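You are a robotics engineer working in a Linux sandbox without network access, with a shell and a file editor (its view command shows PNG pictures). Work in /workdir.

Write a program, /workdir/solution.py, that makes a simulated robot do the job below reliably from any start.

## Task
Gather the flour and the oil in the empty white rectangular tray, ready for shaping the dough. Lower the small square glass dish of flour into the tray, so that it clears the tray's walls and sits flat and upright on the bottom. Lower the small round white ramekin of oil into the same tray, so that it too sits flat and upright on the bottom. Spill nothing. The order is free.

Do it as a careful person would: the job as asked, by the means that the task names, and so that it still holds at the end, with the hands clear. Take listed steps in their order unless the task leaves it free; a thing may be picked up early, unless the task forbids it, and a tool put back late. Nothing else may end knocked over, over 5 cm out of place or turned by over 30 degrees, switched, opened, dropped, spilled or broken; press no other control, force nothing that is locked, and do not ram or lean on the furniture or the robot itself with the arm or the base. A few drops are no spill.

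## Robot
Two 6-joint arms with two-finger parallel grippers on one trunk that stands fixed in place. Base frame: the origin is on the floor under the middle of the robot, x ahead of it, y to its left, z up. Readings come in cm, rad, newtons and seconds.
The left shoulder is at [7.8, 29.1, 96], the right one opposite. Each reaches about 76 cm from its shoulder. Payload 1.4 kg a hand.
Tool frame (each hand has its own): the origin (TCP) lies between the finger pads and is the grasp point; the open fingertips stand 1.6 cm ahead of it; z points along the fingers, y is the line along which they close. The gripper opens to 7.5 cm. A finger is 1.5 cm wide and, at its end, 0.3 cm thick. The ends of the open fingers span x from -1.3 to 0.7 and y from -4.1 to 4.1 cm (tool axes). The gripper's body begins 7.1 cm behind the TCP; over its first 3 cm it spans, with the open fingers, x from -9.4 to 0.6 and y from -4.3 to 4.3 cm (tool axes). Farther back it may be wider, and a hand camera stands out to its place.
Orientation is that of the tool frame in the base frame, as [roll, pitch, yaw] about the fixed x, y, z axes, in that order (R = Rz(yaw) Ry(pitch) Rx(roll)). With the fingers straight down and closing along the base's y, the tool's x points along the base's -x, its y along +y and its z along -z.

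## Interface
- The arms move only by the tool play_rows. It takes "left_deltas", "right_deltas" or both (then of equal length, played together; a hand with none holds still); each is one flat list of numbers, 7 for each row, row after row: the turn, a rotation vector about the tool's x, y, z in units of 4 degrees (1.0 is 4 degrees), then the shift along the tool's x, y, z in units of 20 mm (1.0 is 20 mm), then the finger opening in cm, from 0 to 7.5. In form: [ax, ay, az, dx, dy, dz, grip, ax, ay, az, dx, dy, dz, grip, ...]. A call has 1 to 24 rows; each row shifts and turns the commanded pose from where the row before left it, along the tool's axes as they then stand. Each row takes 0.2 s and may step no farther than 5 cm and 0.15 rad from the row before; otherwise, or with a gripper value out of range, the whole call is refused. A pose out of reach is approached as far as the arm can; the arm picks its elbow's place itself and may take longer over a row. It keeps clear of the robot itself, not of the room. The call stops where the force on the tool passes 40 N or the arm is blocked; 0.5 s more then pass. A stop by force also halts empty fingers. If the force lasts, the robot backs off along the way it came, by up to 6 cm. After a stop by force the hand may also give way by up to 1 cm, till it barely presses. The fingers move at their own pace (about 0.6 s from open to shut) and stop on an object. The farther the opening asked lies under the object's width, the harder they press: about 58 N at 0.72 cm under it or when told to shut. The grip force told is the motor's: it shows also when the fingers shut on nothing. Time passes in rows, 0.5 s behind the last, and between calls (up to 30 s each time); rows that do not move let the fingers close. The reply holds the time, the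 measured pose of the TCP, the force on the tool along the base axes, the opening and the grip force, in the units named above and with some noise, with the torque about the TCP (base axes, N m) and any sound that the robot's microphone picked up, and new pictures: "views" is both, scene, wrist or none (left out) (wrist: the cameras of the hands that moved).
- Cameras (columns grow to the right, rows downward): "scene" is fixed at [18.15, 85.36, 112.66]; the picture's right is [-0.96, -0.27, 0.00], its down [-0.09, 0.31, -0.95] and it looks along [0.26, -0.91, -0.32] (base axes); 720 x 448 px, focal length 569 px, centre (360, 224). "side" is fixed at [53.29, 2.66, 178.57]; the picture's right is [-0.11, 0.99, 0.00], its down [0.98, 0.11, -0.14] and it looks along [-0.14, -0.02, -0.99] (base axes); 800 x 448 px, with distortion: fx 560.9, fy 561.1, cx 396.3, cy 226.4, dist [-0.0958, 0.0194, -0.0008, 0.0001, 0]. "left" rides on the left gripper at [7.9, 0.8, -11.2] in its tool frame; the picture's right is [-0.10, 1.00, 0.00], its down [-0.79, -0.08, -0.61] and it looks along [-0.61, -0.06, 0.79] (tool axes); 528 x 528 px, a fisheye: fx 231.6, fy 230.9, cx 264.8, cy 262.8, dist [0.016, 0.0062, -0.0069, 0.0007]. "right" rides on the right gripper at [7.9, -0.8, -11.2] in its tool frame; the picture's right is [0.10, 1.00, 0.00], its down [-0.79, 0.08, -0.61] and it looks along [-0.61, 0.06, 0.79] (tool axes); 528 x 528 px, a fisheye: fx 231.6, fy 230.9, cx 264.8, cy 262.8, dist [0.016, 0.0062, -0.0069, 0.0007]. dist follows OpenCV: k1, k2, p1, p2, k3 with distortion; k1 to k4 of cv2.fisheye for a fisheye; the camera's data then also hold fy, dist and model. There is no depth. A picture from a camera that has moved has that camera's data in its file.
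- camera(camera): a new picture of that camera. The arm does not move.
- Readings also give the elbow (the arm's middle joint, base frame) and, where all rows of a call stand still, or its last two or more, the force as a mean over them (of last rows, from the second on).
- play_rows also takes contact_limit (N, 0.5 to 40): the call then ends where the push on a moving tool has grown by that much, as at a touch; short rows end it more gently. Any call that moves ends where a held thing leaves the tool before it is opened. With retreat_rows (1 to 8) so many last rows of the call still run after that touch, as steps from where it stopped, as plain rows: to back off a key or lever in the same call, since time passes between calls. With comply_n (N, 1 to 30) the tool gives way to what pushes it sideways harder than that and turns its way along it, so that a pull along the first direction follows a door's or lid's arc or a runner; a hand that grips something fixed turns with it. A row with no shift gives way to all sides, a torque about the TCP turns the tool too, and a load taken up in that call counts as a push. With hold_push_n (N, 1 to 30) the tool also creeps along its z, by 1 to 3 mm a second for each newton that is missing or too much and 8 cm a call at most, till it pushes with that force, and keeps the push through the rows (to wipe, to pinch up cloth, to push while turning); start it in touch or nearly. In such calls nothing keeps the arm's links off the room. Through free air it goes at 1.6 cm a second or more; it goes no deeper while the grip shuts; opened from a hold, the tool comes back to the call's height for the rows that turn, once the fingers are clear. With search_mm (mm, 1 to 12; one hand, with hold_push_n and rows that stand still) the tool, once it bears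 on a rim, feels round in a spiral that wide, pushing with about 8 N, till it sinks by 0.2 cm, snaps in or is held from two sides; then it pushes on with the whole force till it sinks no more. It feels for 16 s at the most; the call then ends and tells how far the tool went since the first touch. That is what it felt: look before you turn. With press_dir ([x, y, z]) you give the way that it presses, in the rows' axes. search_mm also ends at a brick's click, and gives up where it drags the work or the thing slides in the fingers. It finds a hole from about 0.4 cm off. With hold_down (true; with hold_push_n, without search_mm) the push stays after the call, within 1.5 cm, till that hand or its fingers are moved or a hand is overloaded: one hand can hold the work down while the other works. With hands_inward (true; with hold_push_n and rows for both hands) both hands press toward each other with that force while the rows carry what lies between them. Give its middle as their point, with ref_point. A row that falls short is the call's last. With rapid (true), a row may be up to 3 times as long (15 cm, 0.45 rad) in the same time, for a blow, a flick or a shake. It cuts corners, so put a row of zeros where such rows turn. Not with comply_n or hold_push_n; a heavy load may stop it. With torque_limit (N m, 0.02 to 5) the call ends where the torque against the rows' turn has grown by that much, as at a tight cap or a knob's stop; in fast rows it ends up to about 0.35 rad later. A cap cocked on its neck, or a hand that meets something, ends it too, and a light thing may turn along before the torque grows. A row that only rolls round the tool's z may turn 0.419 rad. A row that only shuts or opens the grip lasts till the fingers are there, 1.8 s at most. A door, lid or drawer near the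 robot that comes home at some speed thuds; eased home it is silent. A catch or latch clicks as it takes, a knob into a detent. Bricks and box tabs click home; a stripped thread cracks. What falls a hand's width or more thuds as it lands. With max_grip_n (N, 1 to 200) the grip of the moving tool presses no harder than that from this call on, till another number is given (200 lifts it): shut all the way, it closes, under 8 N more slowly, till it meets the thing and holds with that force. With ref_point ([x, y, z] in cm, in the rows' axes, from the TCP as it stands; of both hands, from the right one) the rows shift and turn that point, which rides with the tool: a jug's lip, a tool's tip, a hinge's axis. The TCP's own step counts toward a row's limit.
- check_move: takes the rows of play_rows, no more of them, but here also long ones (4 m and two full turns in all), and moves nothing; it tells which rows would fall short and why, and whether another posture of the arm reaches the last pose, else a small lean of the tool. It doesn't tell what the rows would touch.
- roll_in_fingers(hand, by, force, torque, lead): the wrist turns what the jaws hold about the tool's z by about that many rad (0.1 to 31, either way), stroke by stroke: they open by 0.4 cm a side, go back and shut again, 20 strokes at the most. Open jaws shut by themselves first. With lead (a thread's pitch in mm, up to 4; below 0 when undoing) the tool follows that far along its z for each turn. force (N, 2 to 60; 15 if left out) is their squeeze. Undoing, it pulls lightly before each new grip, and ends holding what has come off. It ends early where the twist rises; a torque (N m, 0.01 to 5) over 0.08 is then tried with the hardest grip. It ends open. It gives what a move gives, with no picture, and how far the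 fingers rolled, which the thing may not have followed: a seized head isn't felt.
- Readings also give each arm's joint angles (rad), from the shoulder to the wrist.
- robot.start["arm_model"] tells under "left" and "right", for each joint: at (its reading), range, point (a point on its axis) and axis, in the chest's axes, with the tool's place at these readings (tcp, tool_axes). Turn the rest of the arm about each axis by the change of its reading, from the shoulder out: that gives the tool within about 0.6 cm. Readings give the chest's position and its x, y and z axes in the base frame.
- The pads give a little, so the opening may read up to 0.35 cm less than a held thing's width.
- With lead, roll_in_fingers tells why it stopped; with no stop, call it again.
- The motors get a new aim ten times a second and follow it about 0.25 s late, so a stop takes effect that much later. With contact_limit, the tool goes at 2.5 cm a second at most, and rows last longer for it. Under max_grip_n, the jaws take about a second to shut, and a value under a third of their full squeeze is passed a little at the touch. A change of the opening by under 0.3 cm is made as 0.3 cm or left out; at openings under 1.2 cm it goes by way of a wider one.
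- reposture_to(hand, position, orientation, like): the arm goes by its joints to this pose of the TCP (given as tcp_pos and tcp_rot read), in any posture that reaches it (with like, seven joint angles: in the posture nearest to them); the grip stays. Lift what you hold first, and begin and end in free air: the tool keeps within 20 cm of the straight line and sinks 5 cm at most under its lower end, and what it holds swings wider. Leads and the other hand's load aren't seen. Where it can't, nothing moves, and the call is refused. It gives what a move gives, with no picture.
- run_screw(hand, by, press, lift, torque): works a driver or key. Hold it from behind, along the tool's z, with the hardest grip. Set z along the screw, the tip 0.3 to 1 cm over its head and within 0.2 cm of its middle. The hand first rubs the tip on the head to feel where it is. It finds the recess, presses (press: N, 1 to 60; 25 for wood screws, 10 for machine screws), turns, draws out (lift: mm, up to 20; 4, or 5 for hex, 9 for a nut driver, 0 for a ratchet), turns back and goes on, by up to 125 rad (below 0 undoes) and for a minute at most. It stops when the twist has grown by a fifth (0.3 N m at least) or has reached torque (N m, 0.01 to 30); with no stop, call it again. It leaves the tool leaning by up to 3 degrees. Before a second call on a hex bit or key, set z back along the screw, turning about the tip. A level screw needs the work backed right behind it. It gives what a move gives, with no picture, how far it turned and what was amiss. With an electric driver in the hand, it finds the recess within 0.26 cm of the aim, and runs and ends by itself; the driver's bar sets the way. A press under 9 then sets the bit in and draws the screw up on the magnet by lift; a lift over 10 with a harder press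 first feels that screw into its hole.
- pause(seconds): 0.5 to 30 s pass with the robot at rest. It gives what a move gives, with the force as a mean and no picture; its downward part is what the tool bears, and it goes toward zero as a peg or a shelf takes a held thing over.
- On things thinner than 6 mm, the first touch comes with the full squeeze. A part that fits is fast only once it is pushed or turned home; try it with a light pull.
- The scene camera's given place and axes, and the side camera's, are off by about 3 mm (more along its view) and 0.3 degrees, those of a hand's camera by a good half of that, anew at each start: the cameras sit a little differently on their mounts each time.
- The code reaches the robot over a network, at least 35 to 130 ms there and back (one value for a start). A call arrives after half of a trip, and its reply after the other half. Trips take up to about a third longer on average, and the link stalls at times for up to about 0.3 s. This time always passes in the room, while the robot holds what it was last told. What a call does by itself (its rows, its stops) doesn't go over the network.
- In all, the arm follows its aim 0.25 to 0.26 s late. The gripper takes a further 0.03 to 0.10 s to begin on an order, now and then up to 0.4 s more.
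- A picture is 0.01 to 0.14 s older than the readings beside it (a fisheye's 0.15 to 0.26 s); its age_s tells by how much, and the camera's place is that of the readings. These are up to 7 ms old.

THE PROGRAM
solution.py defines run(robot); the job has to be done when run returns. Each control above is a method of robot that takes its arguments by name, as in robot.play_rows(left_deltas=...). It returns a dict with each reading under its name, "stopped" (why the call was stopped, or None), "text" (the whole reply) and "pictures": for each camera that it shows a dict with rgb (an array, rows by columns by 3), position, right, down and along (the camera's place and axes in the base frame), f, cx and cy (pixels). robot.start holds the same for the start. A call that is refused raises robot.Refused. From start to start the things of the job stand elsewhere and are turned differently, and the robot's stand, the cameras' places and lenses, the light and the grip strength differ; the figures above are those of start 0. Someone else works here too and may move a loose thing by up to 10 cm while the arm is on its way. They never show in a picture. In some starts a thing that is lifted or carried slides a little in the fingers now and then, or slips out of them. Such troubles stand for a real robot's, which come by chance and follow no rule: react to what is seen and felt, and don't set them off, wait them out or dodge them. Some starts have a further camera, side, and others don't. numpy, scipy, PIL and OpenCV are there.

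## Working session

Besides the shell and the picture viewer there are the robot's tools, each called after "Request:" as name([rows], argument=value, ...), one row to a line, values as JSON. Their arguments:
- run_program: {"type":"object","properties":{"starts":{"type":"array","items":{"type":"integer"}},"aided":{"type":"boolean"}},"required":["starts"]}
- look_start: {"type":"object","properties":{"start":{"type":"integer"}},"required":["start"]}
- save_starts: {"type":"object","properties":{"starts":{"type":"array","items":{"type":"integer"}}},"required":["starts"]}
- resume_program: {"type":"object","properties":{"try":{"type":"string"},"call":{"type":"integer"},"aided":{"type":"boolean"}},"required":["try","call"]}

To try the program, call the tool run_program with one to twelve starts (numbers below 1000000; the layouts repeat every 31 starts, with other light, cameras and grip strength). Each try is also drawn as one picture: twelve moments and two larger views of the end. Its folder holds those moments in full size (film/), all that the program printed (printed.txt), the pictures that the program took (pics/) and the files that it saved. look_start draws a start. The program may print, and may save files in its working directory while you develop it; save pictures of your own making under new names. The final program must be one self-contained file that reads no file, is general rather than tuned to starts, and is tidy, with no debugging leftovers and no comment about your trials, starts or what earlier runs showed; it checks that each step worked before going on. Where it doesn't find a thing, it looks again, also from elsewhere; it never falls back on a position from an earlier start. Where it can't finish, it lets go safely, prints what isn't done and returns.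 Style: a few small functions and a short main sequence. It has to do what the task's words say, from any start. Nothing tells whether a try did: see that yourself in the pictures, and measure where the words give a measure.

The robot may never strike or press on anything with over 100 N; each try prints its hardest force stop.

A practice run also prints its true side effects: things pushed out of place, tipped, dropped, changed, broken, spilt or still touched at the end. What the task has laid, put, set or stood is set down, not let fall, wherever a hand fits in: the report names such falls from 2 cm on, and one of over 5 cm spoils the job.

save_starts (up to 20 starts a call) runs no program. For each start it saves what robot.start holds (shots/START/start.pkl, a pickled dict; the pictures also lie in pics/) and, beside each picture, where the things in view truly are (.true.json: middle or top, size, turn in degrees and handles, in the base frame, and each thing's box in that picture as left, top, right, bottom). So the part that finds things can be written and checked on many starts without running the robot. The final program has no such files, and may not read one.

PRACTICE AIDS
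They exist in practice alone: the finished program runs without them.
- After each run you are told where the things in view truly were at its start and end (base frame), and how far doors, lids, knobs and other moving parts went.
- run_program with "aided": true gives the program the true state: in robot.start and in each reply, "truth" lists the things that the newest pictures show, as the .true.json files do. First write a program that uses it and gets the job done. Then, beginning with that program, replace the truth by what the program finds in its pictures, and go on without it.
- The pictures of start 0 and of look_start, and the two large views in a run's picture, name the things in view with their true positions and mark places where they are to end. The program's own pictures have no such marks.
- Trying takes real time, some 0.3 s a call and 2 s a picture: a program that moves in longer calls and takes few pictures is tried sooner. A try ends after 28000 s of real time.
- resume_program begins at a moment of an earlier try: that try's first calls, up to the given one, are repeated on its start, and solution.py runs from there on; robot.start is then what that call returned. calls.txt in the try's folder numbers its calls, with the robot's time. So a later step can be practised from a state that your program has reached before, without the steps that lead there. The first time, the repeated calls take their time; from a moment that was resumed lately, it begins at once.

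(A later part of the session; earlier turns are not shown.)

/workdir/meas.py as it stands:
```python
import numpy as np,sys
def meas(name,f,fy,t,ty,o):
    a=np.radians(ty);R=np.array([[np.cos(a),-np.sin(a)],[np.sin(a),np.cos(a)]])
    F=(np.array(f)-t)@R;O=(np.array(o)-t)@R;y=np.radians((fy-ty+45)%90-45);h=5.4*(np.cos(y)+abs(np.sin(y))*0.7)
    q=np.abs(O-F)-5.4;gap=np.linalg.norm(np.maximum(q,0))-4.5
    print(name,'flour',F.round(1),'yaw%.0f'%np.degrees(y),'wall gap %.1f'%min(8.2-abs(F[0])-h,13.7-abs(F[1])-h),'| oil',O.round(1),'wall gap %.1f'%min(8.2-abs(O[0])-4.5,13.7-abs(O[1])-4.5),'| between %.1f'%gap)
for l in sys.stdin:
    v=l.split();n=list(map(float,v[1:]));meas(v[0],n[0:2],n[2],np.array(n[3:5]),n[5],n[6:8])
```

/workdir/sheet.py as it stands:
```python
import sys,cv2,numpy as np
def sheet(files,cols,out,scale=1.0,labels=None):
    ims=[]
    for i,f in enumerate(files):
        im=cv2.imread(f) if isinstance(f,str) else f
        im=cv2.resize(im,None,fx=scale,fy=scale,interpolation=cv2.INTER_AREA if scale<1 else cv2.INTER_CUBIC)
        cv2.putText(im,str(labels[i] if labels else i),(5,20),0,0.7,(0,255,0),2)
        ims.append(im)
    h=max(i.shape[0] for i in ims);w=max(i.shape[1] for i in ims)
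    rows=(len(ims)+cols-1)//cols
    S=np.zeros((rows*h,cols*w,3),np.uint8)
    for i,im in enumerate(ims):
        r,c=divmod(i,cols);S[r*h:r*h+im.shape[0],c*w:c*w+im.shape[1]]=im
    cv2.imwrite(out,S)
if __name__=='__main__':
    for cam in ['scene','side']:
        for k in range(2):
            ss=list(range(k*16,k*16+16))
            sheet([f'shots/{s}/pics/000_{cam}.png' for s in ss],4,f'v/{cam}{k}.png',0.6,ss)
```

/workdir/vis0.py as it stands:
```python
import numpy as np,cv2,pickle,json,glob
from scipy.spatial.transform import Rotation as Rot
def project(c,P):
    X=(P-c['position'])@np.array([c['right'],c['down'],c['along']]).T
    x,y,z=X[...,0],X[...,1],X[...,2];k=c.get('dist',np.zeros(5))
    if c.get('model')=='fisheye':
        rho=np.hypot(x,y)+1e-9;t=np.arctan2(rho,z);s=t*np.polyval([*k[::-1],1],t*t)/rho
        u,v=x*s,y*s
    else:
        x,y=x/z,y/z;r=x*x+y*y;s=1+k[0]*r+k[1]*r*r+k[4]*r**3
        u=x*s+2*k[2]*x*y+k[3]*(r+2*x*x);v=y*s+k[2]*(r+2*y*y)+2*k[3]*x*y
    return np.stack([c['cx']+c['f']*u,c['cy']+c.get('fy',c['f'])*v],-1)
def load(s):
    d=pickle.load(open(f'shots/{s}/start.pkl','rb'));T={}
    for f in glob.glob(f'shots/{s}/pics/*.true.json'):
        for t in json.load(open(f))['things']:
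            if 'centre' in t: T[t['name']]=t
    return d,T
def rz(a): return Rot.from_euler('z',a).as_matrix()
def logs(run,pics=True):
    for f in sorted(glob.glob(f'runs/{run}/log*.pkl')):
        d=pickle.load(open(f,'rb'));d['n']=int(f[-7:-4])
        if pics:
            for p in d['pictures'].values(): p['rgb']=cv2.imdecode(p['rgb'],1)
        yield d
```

View /workdir/runs/020_start231/film.png

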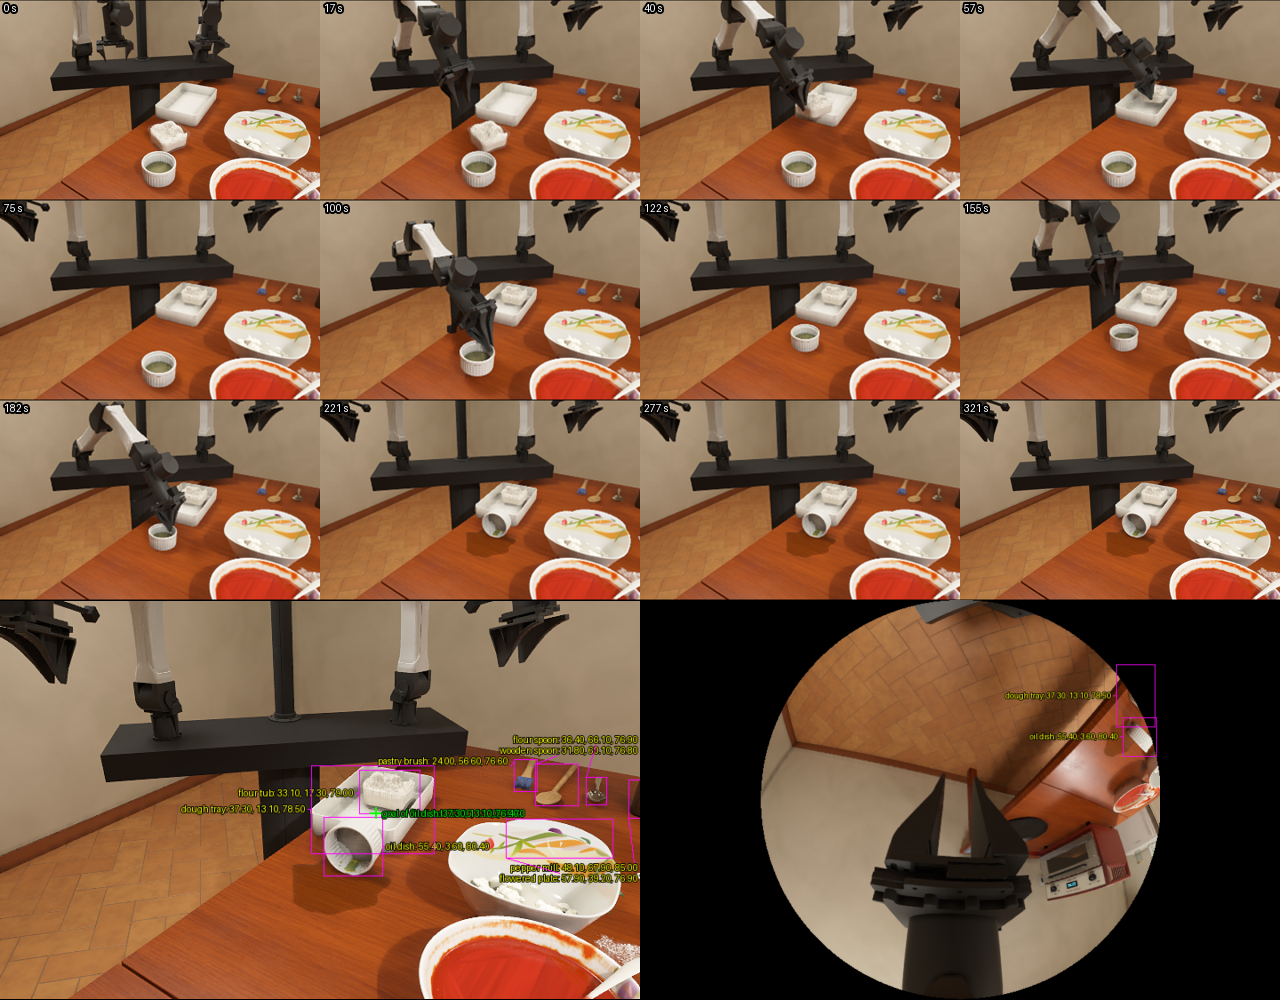

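```bash
cd /workdir && python meas.py <<'EOF'
232 45.3 15.8 56 41.3 18.5 56 35.4 22.5
233 38.8 -14.4 14 37.4 -9.2 12 35.9 -2.0
234 37.8 12.7 -87 37.3 18.3 -177 37.2 25.3
235 40.7 2.5 -136 44.9 6.7 135 48.0 10.5
236 36.8 19.4 -4 30.9 20.0 -95 24.5 20.8
237 42.3 12.0 -107 36.6 13.3 74 31.2 16.4
238 36.3 11.4 -46 32.4 15.7 44 27.2 21.4
239 38.8 24.0 -46 42.6 18.5 44 46.0 15.1
240 30.8 19.6 40 35.1 22.5 -51 40.6 26.7
EOF
ls runs/020_start231/pics/*.png | xargs -n1 basename | tr '\n' ' '; echo; ls runs/020_start231/film; cat harness.py; cat tl.py; cat runs/020_start231/pics/003_left.json
```

```text
232 flour [-0.  -4.8] yaw0 wall gap 2.8 | oil [0.  7.1] wall gap 2.1 | between 2.1
233 flour [ 0.3 -5.4] yaw2 wall gap 2.4 | oil [0.  7.4] wall gap 1.8 | between 2.8
234 flour [-0.2  5.6] yaw0 wall gap 2.6 | oil [-0.3 -7. ] wall gap 2.2 | between 2.7
235 flour [-0.   5.9] yaw-1 wall gap 2.3 | oil [ 0.5 -4.9] wall gap 3.2 | between 0.9
236 flour [0.1 5.9] yaw1 wall gap 2.3 | oil [-0.2 -6.4] wall gap 2.8 | between 2.5
237 flour [ 0.3 -5.8] yaw-1 wall gap 2.4 | oil [1.5 6. ] wall gap 2.2 | between 2.0
238 flour [-0.2 -5.8] yaw0 wall gap 2.5 | oil [0.2 7.7] wall gap 1.5 | between 3.6
239 flour [1.1 6.6] yaw0 wall gap 1.7 | oil [ 0.1 -4.8] wall gap 3.6 | between 1.5
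240 flour [-0.5 -5.2] yaw1 wall gap 2.3 | oil [0.2 6.9] wall gap 2.3 | between 2.2
000_left.png 000_right.png 000_scene.png 000_side.png 003_left.png 008_right.png 010_right.png 013_right.png 018_right.png 024_right.png 027_right.png 034_right.png 036_right.png 052_left.png 056_right.png 059_right.png 061_right.png 066_right.png 072_right.png 075_right.png 089_left.png 093_right.png 096_right.png 099_right.png 113_left.png 117_right.png 119_right.png 122_right.png 128_right.png 130_right.png 141_left.png 144_right.png 148_left.png 151_right.png 154_right.png 157_left.png 159_left.png 163_right.png 165_right.png 169_left.png 171_left.png 174_right.png 178_left.png 181_right.png 183_right.png 187_left.png 189_left.png 192_right.png 195_right.png 198_left.png 
00_0s.png
01_17s.png
02_40s.png
03_57s.png
04_75s.png
05_100s.png
06_122s.png
07_155s.png
08_182s.png
09_221s.png
10_277s.png
11_321s.png


import pickle as _pickle, traceback as _tb
_run = run


class _Log:
    def __init__(s, robot):
        s.robot = robot; s.Refused = robot.Refused; s.n = 0; s.save('start', {}, robot.start)
        s.start = {k: v for k, v in robot.start.items() if k != 'truth'}
    def save(s, name, kw, r):
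        d = dict(r); d['call'] = name; d['kw'] = kw
        d['tag'] = '/'.join(f.name for f in _tb.extract_stack() if f.filename.endswith('solution.py') and f.name not in ('run', 'f', 'save', 'play', 'step', 'stow', '<module>'))
        d['pictures'] = {k: {**p, 'rgb': cv2.imencode('.png', p['rgb'])[1]} for k, p in (r.get('pictures') or {}).items()}
        _pickle.dump(d, open('log%03d.pkl' % s.n, 'wb')); s.n += 1
    def __getattr__(s, name):
        def f(**kw):
            r = getattr(s.robot, name)(**kw); s.save(name, kw, r)
            return {k: v for k, v in r.items() if k != 'truth'}
        return f


def run(robot):
    _run(_Log(robot))
import sys
from vis0 import *
from sheet import sheet
np.set_printoptions(precision=1,suppress=True,linewidth=220)
run=sys.argv[1];a=int(sys.argv[2]) if len(sys.argv)>2 else 0;b=int(sys.argv[3]) if len(sys.argv)>3 else 999
ims=[];lab=[]
for d in logs(run):
    if not a<=d['n']<=b: continue
    kw=d['kw'];h='left' if 'left_deltas' in kw else 'right'
    R=Rot.from_euler('xyz',d[h+'_tcp_rot']).as_matrix()
    tr=''
    for t in d.get('truth') or []:
        if t['name'] in('flour tub','oil dish') and 'centre' in t: tr+=' %s%s y%.0f t%.0f'%(t['name'][0],np.array(t['centre']),t['yaw'],t.get('tilt',0))
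    note=[k for k in d if 'reach' in k]
    print(d['n'],'%.0f'%d['clock'],d['tag'][-34:],h[0],np.array(d[h+'_tcp_pos']),'t%.0f'%np.degrees(np.arccos(-R[2,2])),'w%.2f'%d[h+'_grip_width'],'Fz%.0f'%d[h+'_ft_force'][2],tr,(d['stopped'] or '')[:70],'OOR' if note else '',d.get('sound',''))
    for n,p in d['pictures'].items():
        if d['n'] and n in('left','right'): ims.append(p['rgb'][:340,:,::-1].copy());lab.append(f"{d['n']} {d['tag'].split('/')[-2] if '/' in d['tag'] else ''}")
if ims: sheet(ims,4,'v/a.png',0.9,lab)
{"position": [24.0, 23.98, 116.36], "right": [0.4349, 0.8999, 0.0309], "down": [0.4967, -0.2684, 0.8254], "along": [0.7511, -0.3436, -0.5638], "f": 231.6, "cx": 264.8, "cy": 262.8, "fy": 230.9, "dist": [0.016, 0.0062, -0.0069, 0.0007], "model": "fisheye", "age_s": 0.229}
```

```bash
cd /workdir && python - <<'EOF'
import cv2,json
from sheet import sheet
ims=[];lab=[]
for n in ['093_right','096_right','099_right','113_left','117_right','119_right','122_right','128_right','130_right','141_left','144_right','148_left']:
    ims.append(cv2.imread(f'runs/020_start231/pics/{n}.png')[:360].copy());lab.append(n)
    print(n,json.load(open(f'runs/020_start231/pics/{n}.json'))['position'])
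sheet(ims,4,'v/a.png',0.8,lab)
EOF
sed -n 55,115p runs/020_start231/calls.txt | awk '{printf "%s:%s ",$1,$2}'
```

```text
093_right [45.5, -10.22, 96.0]
096_right [47.68, -8.4, 89.11]
099_right [47.57, -7.84, 84.63]
113_left [20.21, 23.4, 116.63]
117_right [45.33, -9.98, 95.61]
119_right [46.64, -7.22, 88.75]
122_right [46.72, -7.03, 84.46]
128_right [46.84, -7.13, 87.51]
130_right [46.99, -7.01, 92.52]
141_left [20.88, 25.0, 116.47]
144_right [33.96, -15.64, 114.84]
148_left [23.4, 24.61, 116.37]
55:99.6 56:100.4 57:102.8 58:103.6 59:105.9 60:107.3 61:109.5 62:110.7 63:112.3 64:114.1 65:116.1 66:117.7 67:121.7 68:124.5 69:125.3 70:128.7 71:133.5 72:134.3 73:137.2 74:138.0 75:139.7 76:141.1 77:141.8 78:143.8 79:145.6 80:147.2 81:149.4 82:151.0 83:152.8 84:154.8 85:156.4 86:160.2 87:163.0 88:163.8 89:167.2 90:172.4 91:173.2 92:176.1 93:176.9 94:178.2 95:179.6 96:180.4 97:182.2 98:184.0 99:185.8 100:187.0 101:187.8 102:189.8 103:190.6 104:193.1 105:194.6 106:196.2 107:198.0 108:200.2 109:201.8 110:206.0 111:208.6 112:209.4 113:212.5 114:216.0 115:216.8 
```

View /workdir/v/a.png

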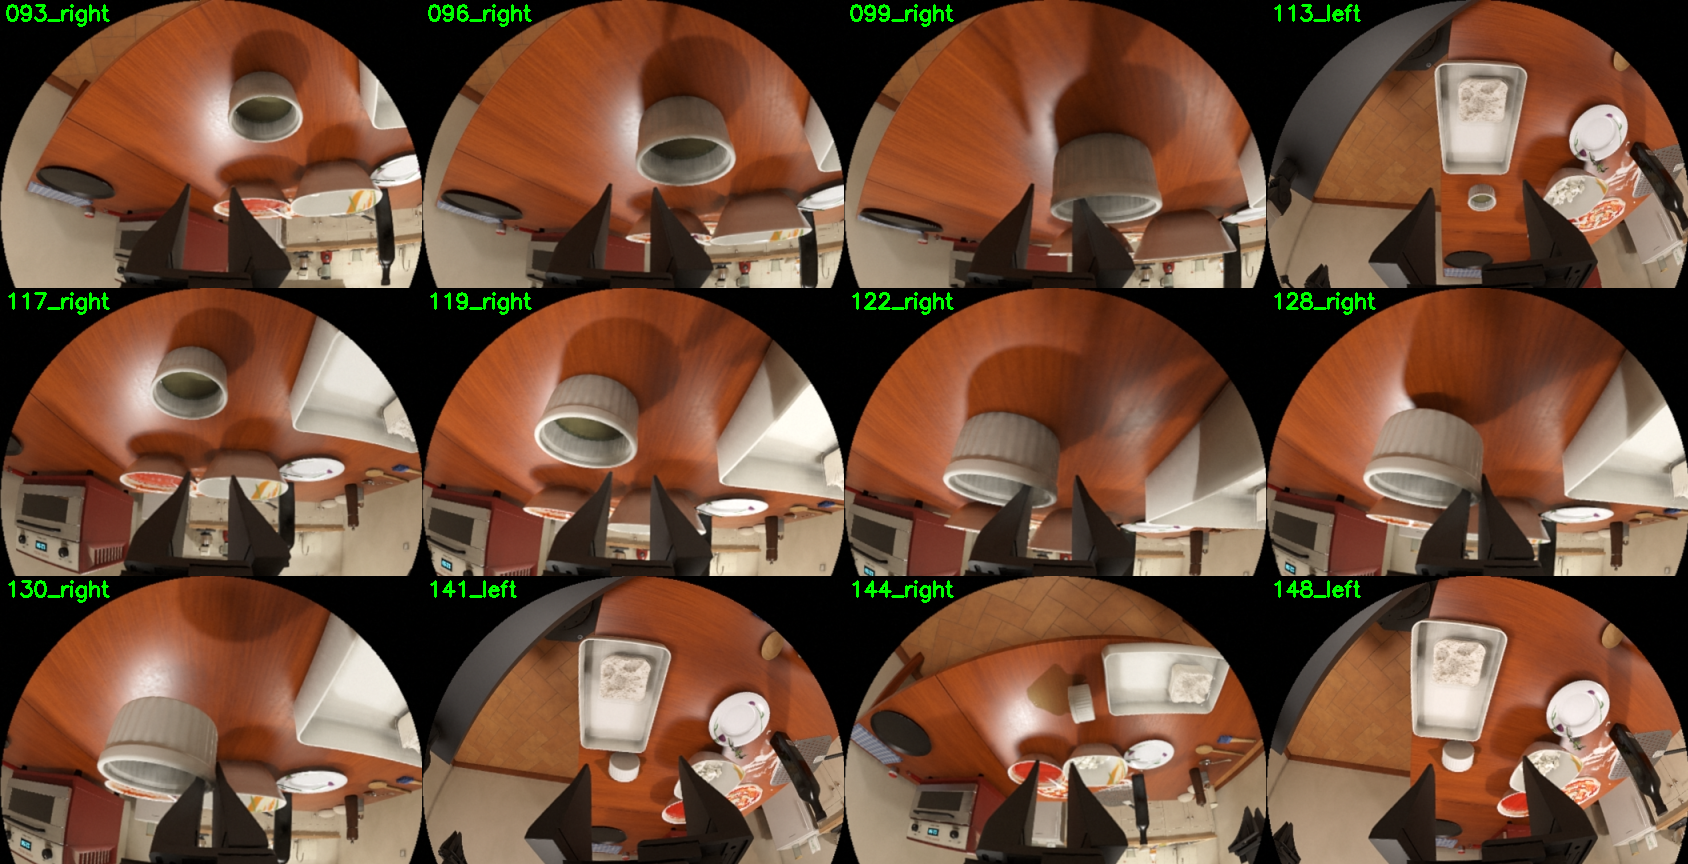

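```bash
cd /workdir && cp solution.py final.py && cat > solution.py <<'EOF'
def run(robot):
    s = robot.start
    print(s.get('text', '')[:900])
    print({k: s.get(k) for k in ('clock', 'stopped', 'right_tcp_pos', 'right_grip_width', 'right_ft_force')})
    r = robot.camera(camera='scene')
    print([{k: t.get(k) for k in ('name', 'centre', 'tilt')} for t in r.get('truth', []) if t['name'] in ('oil dish', 'dough tray')])
EOF
```

```text
(no output)
```

Request:
resume_program(try="020_start231", call=103, aided=true)

```text
start 231: the program ran to its end; ended at 191 s after 1 calls; force stops 0; side effects: oil dish is still touched; picture: runs/021_start231/film.png
truly, at the start (base frame, cm): flour tub middle [60.5, -0.5, 78.6], turned 110.0 degrees; dough tray top [37.4, 13.1, 76.4], turned 51.0 degrees; oil dish middle [74.0, -6.2, 78.3], turned -136.0 degrees; dough tray middle [37.4, 13.1, 78.5], turned 51.0 degrees; flowered plate middle [57.9, 39.2, 76.9], turned -45.0 degrees; mozzarella piece middle [68.1, 23.7, 79.0], turned -55.0 degrees; mozzarella piece middle [69.0, 20.3, 79.4], turned -35.0 degrees; mozzarella crumb middle [68.1, 29.4, 77.3], turned -30.0 degrees; mozzarella piece middle [70.4, 22.0, 79.1], turned -47.0 degrees; mozzarella piece middle [70.9, 18.8, 79.5], turned -42.0 degrees; mozzarella piece middle [70.5, 23.2, 77.8], turned -59.0 degrees; square bowl middle [72.1, 24.8, 80.4], turned -45.0 degrees; mozzarella piece middle [73.1, 21.8, 80.1], turned -11.0 degrees; pastry brush middle [24.0, 56.6, 76.6], turned -40.0 degrees; mozzarella piece middle [72.9, 18.6, 78.4], turned -53.0 degrees; mozzarella piece middle [74.6, 19.3, 80.5], turned -44.0 degrees
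truly, at the end (base frame, cm): flour tub middle [33.1, 17.2, 79.0], turned 142.0 degrees; dough tray top [37.4, 13.1, 76.4], turned 51.0 degrees; oil dish middle [59.8, -1.7, 86.2], turned -149.0 degrees; mozzarella piece middle [70.9, 18.8, 79.5], turned -42.0 degrees; mozzarella piece middle [69.0, 20.3, 79.4], turned -35.0 degrees; dough tray middle [37.4, 13.1, 78.5], turned 51.0 degrees; mozzarella piece middle [72.9, 18.6, 78.4], turned -53.0 degrees; mozzarella piece middle [74.6, 19.3, 80.5], turned -44.0 degrees; mozzarella piece middle [70.4, 22.0, 79.1], turned -47.0 degrees; mozzarella piece middle [68.1, 23.7, 79.0], turned -55.0 degrees; mozzarella piece middle [73.1, 21.8, 80.1], turned -11.0 degrees; mozzarella piece middle [70.5, 23.2, 77.8], turned -59.0 degrees; mozzarella piece middle [76.8, 20.5, 79.8], turned -46.0 degrees; square bowl middle [72.1, 24.8, 80.4], turned -45.0 degrees; mozzarella piece middle [76.4, 22.4, 78.0], turned -42.0 degrees; mozzarella piece middle [73.8, 24.5, 77.4], turned -45.0 degrees
clock: 190.6
left_tcp_pos: [28.82, 44.14, 106.06]
left_tcp_rot: [-3.121, 0.316, -2.59]
left_ft_force: [-0.3, -0.7, 0.0]
left_mean force: [-0.85, -0.86, -1.06]
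left_wrist_torque: [0.01, 0.05, -0.01]
left_grip_width: 7.49
left_grip_force: 0.0
left_joint angles: [-0.567, -0.089, 0.0, 1.578, 1.337, 1.546, -0.014]
left_elbow: [5.69, 29.81, 122.31]
right_tcp_pos: [56.78, 1.86, 88.93]
right_tcp_rot: [-3.089, 0.698, -2.414]
right_ft_force: [-0.3, 0.0, -5.0]
right_mean force: [-0.93, -0.88, -4.34]
right_wrist_torque: [0.04, -0.01, -0.02]
right_grip_width: 0.65
right_grip_force: 51.7
right_joint angles: [0.553, 0.904, 0.0, 0.995, 0.545, 1.511, -0.133]
right_elbow: [25.3, -18.0, 112.3]
right joints allow a turn about the tool's z of: [2.094, -1.92]
chest position: [-0.01, -0.01, 96.0]
chest axes: [[1.0, 0.0, 0.0], [0.0, 1.0, 0.0], [0.0, 0.0, 1.0]]
{'clock': 190.6, 'stopped': None, 'right_tcp_pos': [56.78, 1.86, 88.93], 'right_grip_width': 0.65, 'right_ft_force': [-0.3, 0.0, -5.0]}
[{'name': 'dough tray', 'centre': None, 'tilt': None}, {'name': 'oil dish', 'centre': [59.8, -1.7, 86.2], 'tilt': 1}, {'name': 'dough tray', 'centre': [37.4, 13.1, 78.5], 'tilt': 0}]
```

Request:
resume_program(try="020_start231", call=104, aided=true)

```text
start 231: the program ran to its end; ended at 193 s after 1 calls; force stops 0; side effects: oil dish is still touched; picture: runs/022_start231/film.png
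truly, at the start (base frame, cm): flour tub middle [60.5, -0.5, 78.6], turned 110.0 degrees; dough tray top [37.4, 13.1, 76.4], turned 51.0 degrees; oil dish middle [74.0, -6.2, 78.3], turned -136.0 degrees; dough tray middle [37.4, 13.1, 78.5], turned 51.0 degrees; flowered plate middle [57.9, 39.2, 76.9], turned -45.0 degrees; mozzarella piece middle [68.1, 23.7, 79.0], turned -55.0 degrees; mozzarella piece middle [69.0, 20.3, 79.4], turned -35.0 degrees; mozzarella crumb middle [68.1, 29.4, 77.3], turned -30.0 degrees; mozzarella piece middle [70.4, 22.0, 79.1], turned -47.0 degrees; mozzarella piece middle [70.9, 18.8, 79.5], turned -42.0 degrees; mozzarella piece middle [70.5, 23.2, 77.8], turned -59.0 degrees; square bowl middle [72.1, 24.8, 80.4], turned -45.0 degrees; mozzarella piece middle [73.1, 21.8, 80.1], turned -11.0 degrees; pastry brush middle [24.0, 56.6, 76.6], turned -40.0 degrees; mozzarella piece middle [72.9, 18.6, 78.4], turned -53.0 degrees; mozzarella piece middle [74.6, 19.3, 80.5], turned -44.0 degrees
truly, at the end (base frame, cm): flour tub middle [33.1, 17.2, 79.0], turned 142.0 degrees; dough tray top [37.4, 13.1, 76.4], turned 51.0 degrees; oil dish middle [54.3, 2.3, 86.5], turned -143.0 degrees; dough tray middle [37.4, 13.1, 78.5], turned 51.0 degrees; mozzarella piece middle [69.0, 20.3, 79.4], turned -35.0 degrees; mozzarella piece middle [70.9, 18.8, 79.5], turned -42.0 degrees; mozzarella piece middle [68.1, 23.7, 79.0], turned -55.0 degrees; mozzarella piece middle [70.4, 22.0, 79.1], turned -47.0 degrees; mozzarella piece middle [72.9, 18.6, 78.4], turned -53.0 degrees; mozzarella piece middle [74.6, 19.3, 80.5], turned -44.0 degrees; mozzarella piece middle [73.1, 21.8, 80.1], turned -11.0 degrees; mozzarella piece middle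 [70.5, 23.2, 77.8], turned -59.0 degrees; mozzarella piece middle [73.6, 22.3, 78.6], turned -39.0 degrees; square bowl middle [72.1, 24.8, 80.4], turned -45.0 degrees; mozzarella piece middle [76.8, 20.5, 79.8], turned -46.0 degrees; pastry brush middle [24.0, 56.6, 76.6], turned -40.0 degrees
clock: 193.1
left_tcp_pos: [28.82, 44.14, 106.06]
left_tcp_rot: [-3.121, 0.316, -2.588]
left_ft_force: [-0.3, -0.7, 0.1]
left_wrist_torque: [0.03, 0.05, -0.03]
left_grip_width: 7.49
left_grip_force: 0.0
left_joint angles: [-0.567, -0.089, 0.0, 1.578, 1.337, 1.546, -0.014]
left_elbow: [5.7, 29.8, 122.3]
right_tcp_pos: [50.98, 5.78, 89.3]
right_tcp_rot: [-3.096, 0.693, -2.305]
right_ft_force: [-0.3, 0.3, -2.9]
right_wrist_torque: [0.12, 0.05, -0.09]
right_grip_width: 0.65
right_grip_force: 51.7
right_joint angles: [0.663, 0.782, 0.0, 1.194, 0.473, 1.506, -0.133]
right_elbow: [22.18, -17.29, 114.69]
right joints allow a turn about the tool's z of: [2.269, -1.92]
chest position: [-0.01, -0.01, 96.0]
chest axes: [[1.0, 0.0, 0.0], [0.0, 1.0, 0.0], [0.0, 0.0, 1.0]]
{'clock': 193.1, 'stopped': None, 'right_tcp_pos': [50.98, 5.78, 89.3], 'right_grip_width': 0.65, 'right_ft_force': [-0.3, 0.3, -2.9]}
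[{'name': 'dough tray', 'centre': None, 'tilt': None}, {'name': 'oil dish', 'centre': [54.3, 2.3, 86.5], 'tilt': 1}, {'name': 'dough tray', 'centre': [37.4, 13.1, 78.5], 'tilt': 0}]
```

```bash
cd /workdir && cp final.py solution.py && md5sum solution.py core.py
```

```text
742c4f187e53f364c23f7909ae481515  solution.py
742c4f187e53f364c23f7909ae481515  core.py
```

```bash
cd /workdir && cat > solution.py <<'EOF'
def run(robot):
    s = robot.start
    print({k: s.get(k) for k in ('clock', 'stopped', 'right_tcp_pos', 'right_grip_width', 'right_ft_force', 'sound')})
    r = robot.camera(camera='scene')
    print([{k: t.get(k) for k in ('name', 'centre', 'tilt')} for t in r.get('truth', []) if t['name'] in ('oil dish', 'dough tray')])
EOF
```

```text
(no output)
```

Request:
resume_program(try="020_start231", call=105, aided=true)

```text
start 231: the program ran to its end; ended at 195 s after 1 calls; force stops 0; side effects: oil dish tipped; spilled 33 ml or g; something was spilt; oil dish was let fall 4 cm into its place; picture: runs/023_start231/film.png
truly, at the start (base frame, cm): flour tub middle [60.5, -0.5, 78.6], turned 110.0 degrees; dough tray top [37.4, 13.1, 76.4], turned 51.0 degrees; oil dish middle [74.0, -6.2, 78.3], turned -136.0 degrees; dough tray middle [37.4, 13.1, 78.5], turned 51.0 degrees; flowered plate middle [57.9, 39.2, 76.9], turned -45.0 degrees; mozzarella piece middle [68.1, 23.7, 79.0], turned -55.0 degrees; mozzarella piece middle [69.0, 20.3, 79.4], turned -35.0 degrees; mozzarella crumb middle [68.1, 29.4, 77.3], turned -30.0 degrees; mozzarella piece middle [70.4, 22.0, 79.1], turned -47.0 degrees; mozzarella piece middle [70.9, 18.8, 79.5], turned -42.0 degrees; mozzarella piece middle [70.5, 23.2, 77.8], turned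 -59.0 degrees; square bowl middle [72.1, 24.8, 80.4], turned -45.0 degrees; mozzarella piece middle [73.1, 21.8, 80.1], turned -11.0 degrees; pastry brush middle [24.0, 56.6, 76.6], turned -40.0 degrees; mozzarella piece middle [72.9, 18.6, 78.4], turned -53.0 degrees; mozzarella piece middle [74.6, 19.3, 80.5], turned -44.0 degrees
truly, at the end (base frame, cm): flour tub middle [33.1, 17.3, 79.0], turned 142.0 degrees; dough tray top [37.3, 13.1, 76.4], turned 51.0 degrees; oil dish middle [55.4, 3.6, 80.4], turned -129.0 degrees; dough tray middle [37.3, 13.1, 78.5], turned 51.0 degrees; mozzarella piece middle [69.0, 20.3, 79.4], turned -35.0 degrees; mozzarella piece middle [70.9, 18.8, 79.5], turned -42.0 degrees; mozzarella piece middle [68.1, 23.7, 79.0], turned -55.0 degrees; mozzarella piece middle [70.4, 22.0, 79.1], turned -47.0 degrees; mozzarella piece middle [72.9, 18.6, 78.4], turned -53.0 degrees; mozzarella piece middle [73.1, 21.8, 80.1], turned -11.0 degrees; mozzarella piece middle [70.5, 23.2, 77.8], turned -59.0 degrees; mozzarella piece middle [74.6, 19.3, 80.5], turned -44.0 degrees; square bowl middle [72.1, 24.8, 80.4], turned -45.0 degrees; mozzarella piece middle [73.6, 22.3, 78.6], turned -39.0 degrees; pastry brush middle [24.0, 56.6, 76.6], turned -40.0 degrees; mozzarella crumb middle [68.1, 29.4, 77.3], turned -30.0 degrees
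{'clock': 194.6, 'stopped': 'stopped in row 5 (right hand): the held thing left the tool; the commanded pose is now the measured one', 'right_tcp_pos': [48.51, 8.52, 91.13], 'right_grip_width': 0.0, 'right_ft_force': [-0.2, 0.1, 0.6], 'sound': None}
[{'name': 'dough tray', 'centre': None, 'tilt': None}, {'name': 'oil dish', 'centre': [55.4, 3.6, 80.4], 'tilt': 87}, {'name': 'dough tray', 'centre': [37.3, 13.1, 78.5], 'tilt': 0}]
```

```bash
cd /workdir && cp final.py solution.py && md5sum solution.py core.py runs/020_start240/solution.py
```

```text
742c4f187e53f364c23f7909ae481515  solution.py
742c4f187e53f364c23f7909ae481515  core.py
742c4f187e53f364c23f7909ae481515  runs/020_start240/solution.py
```

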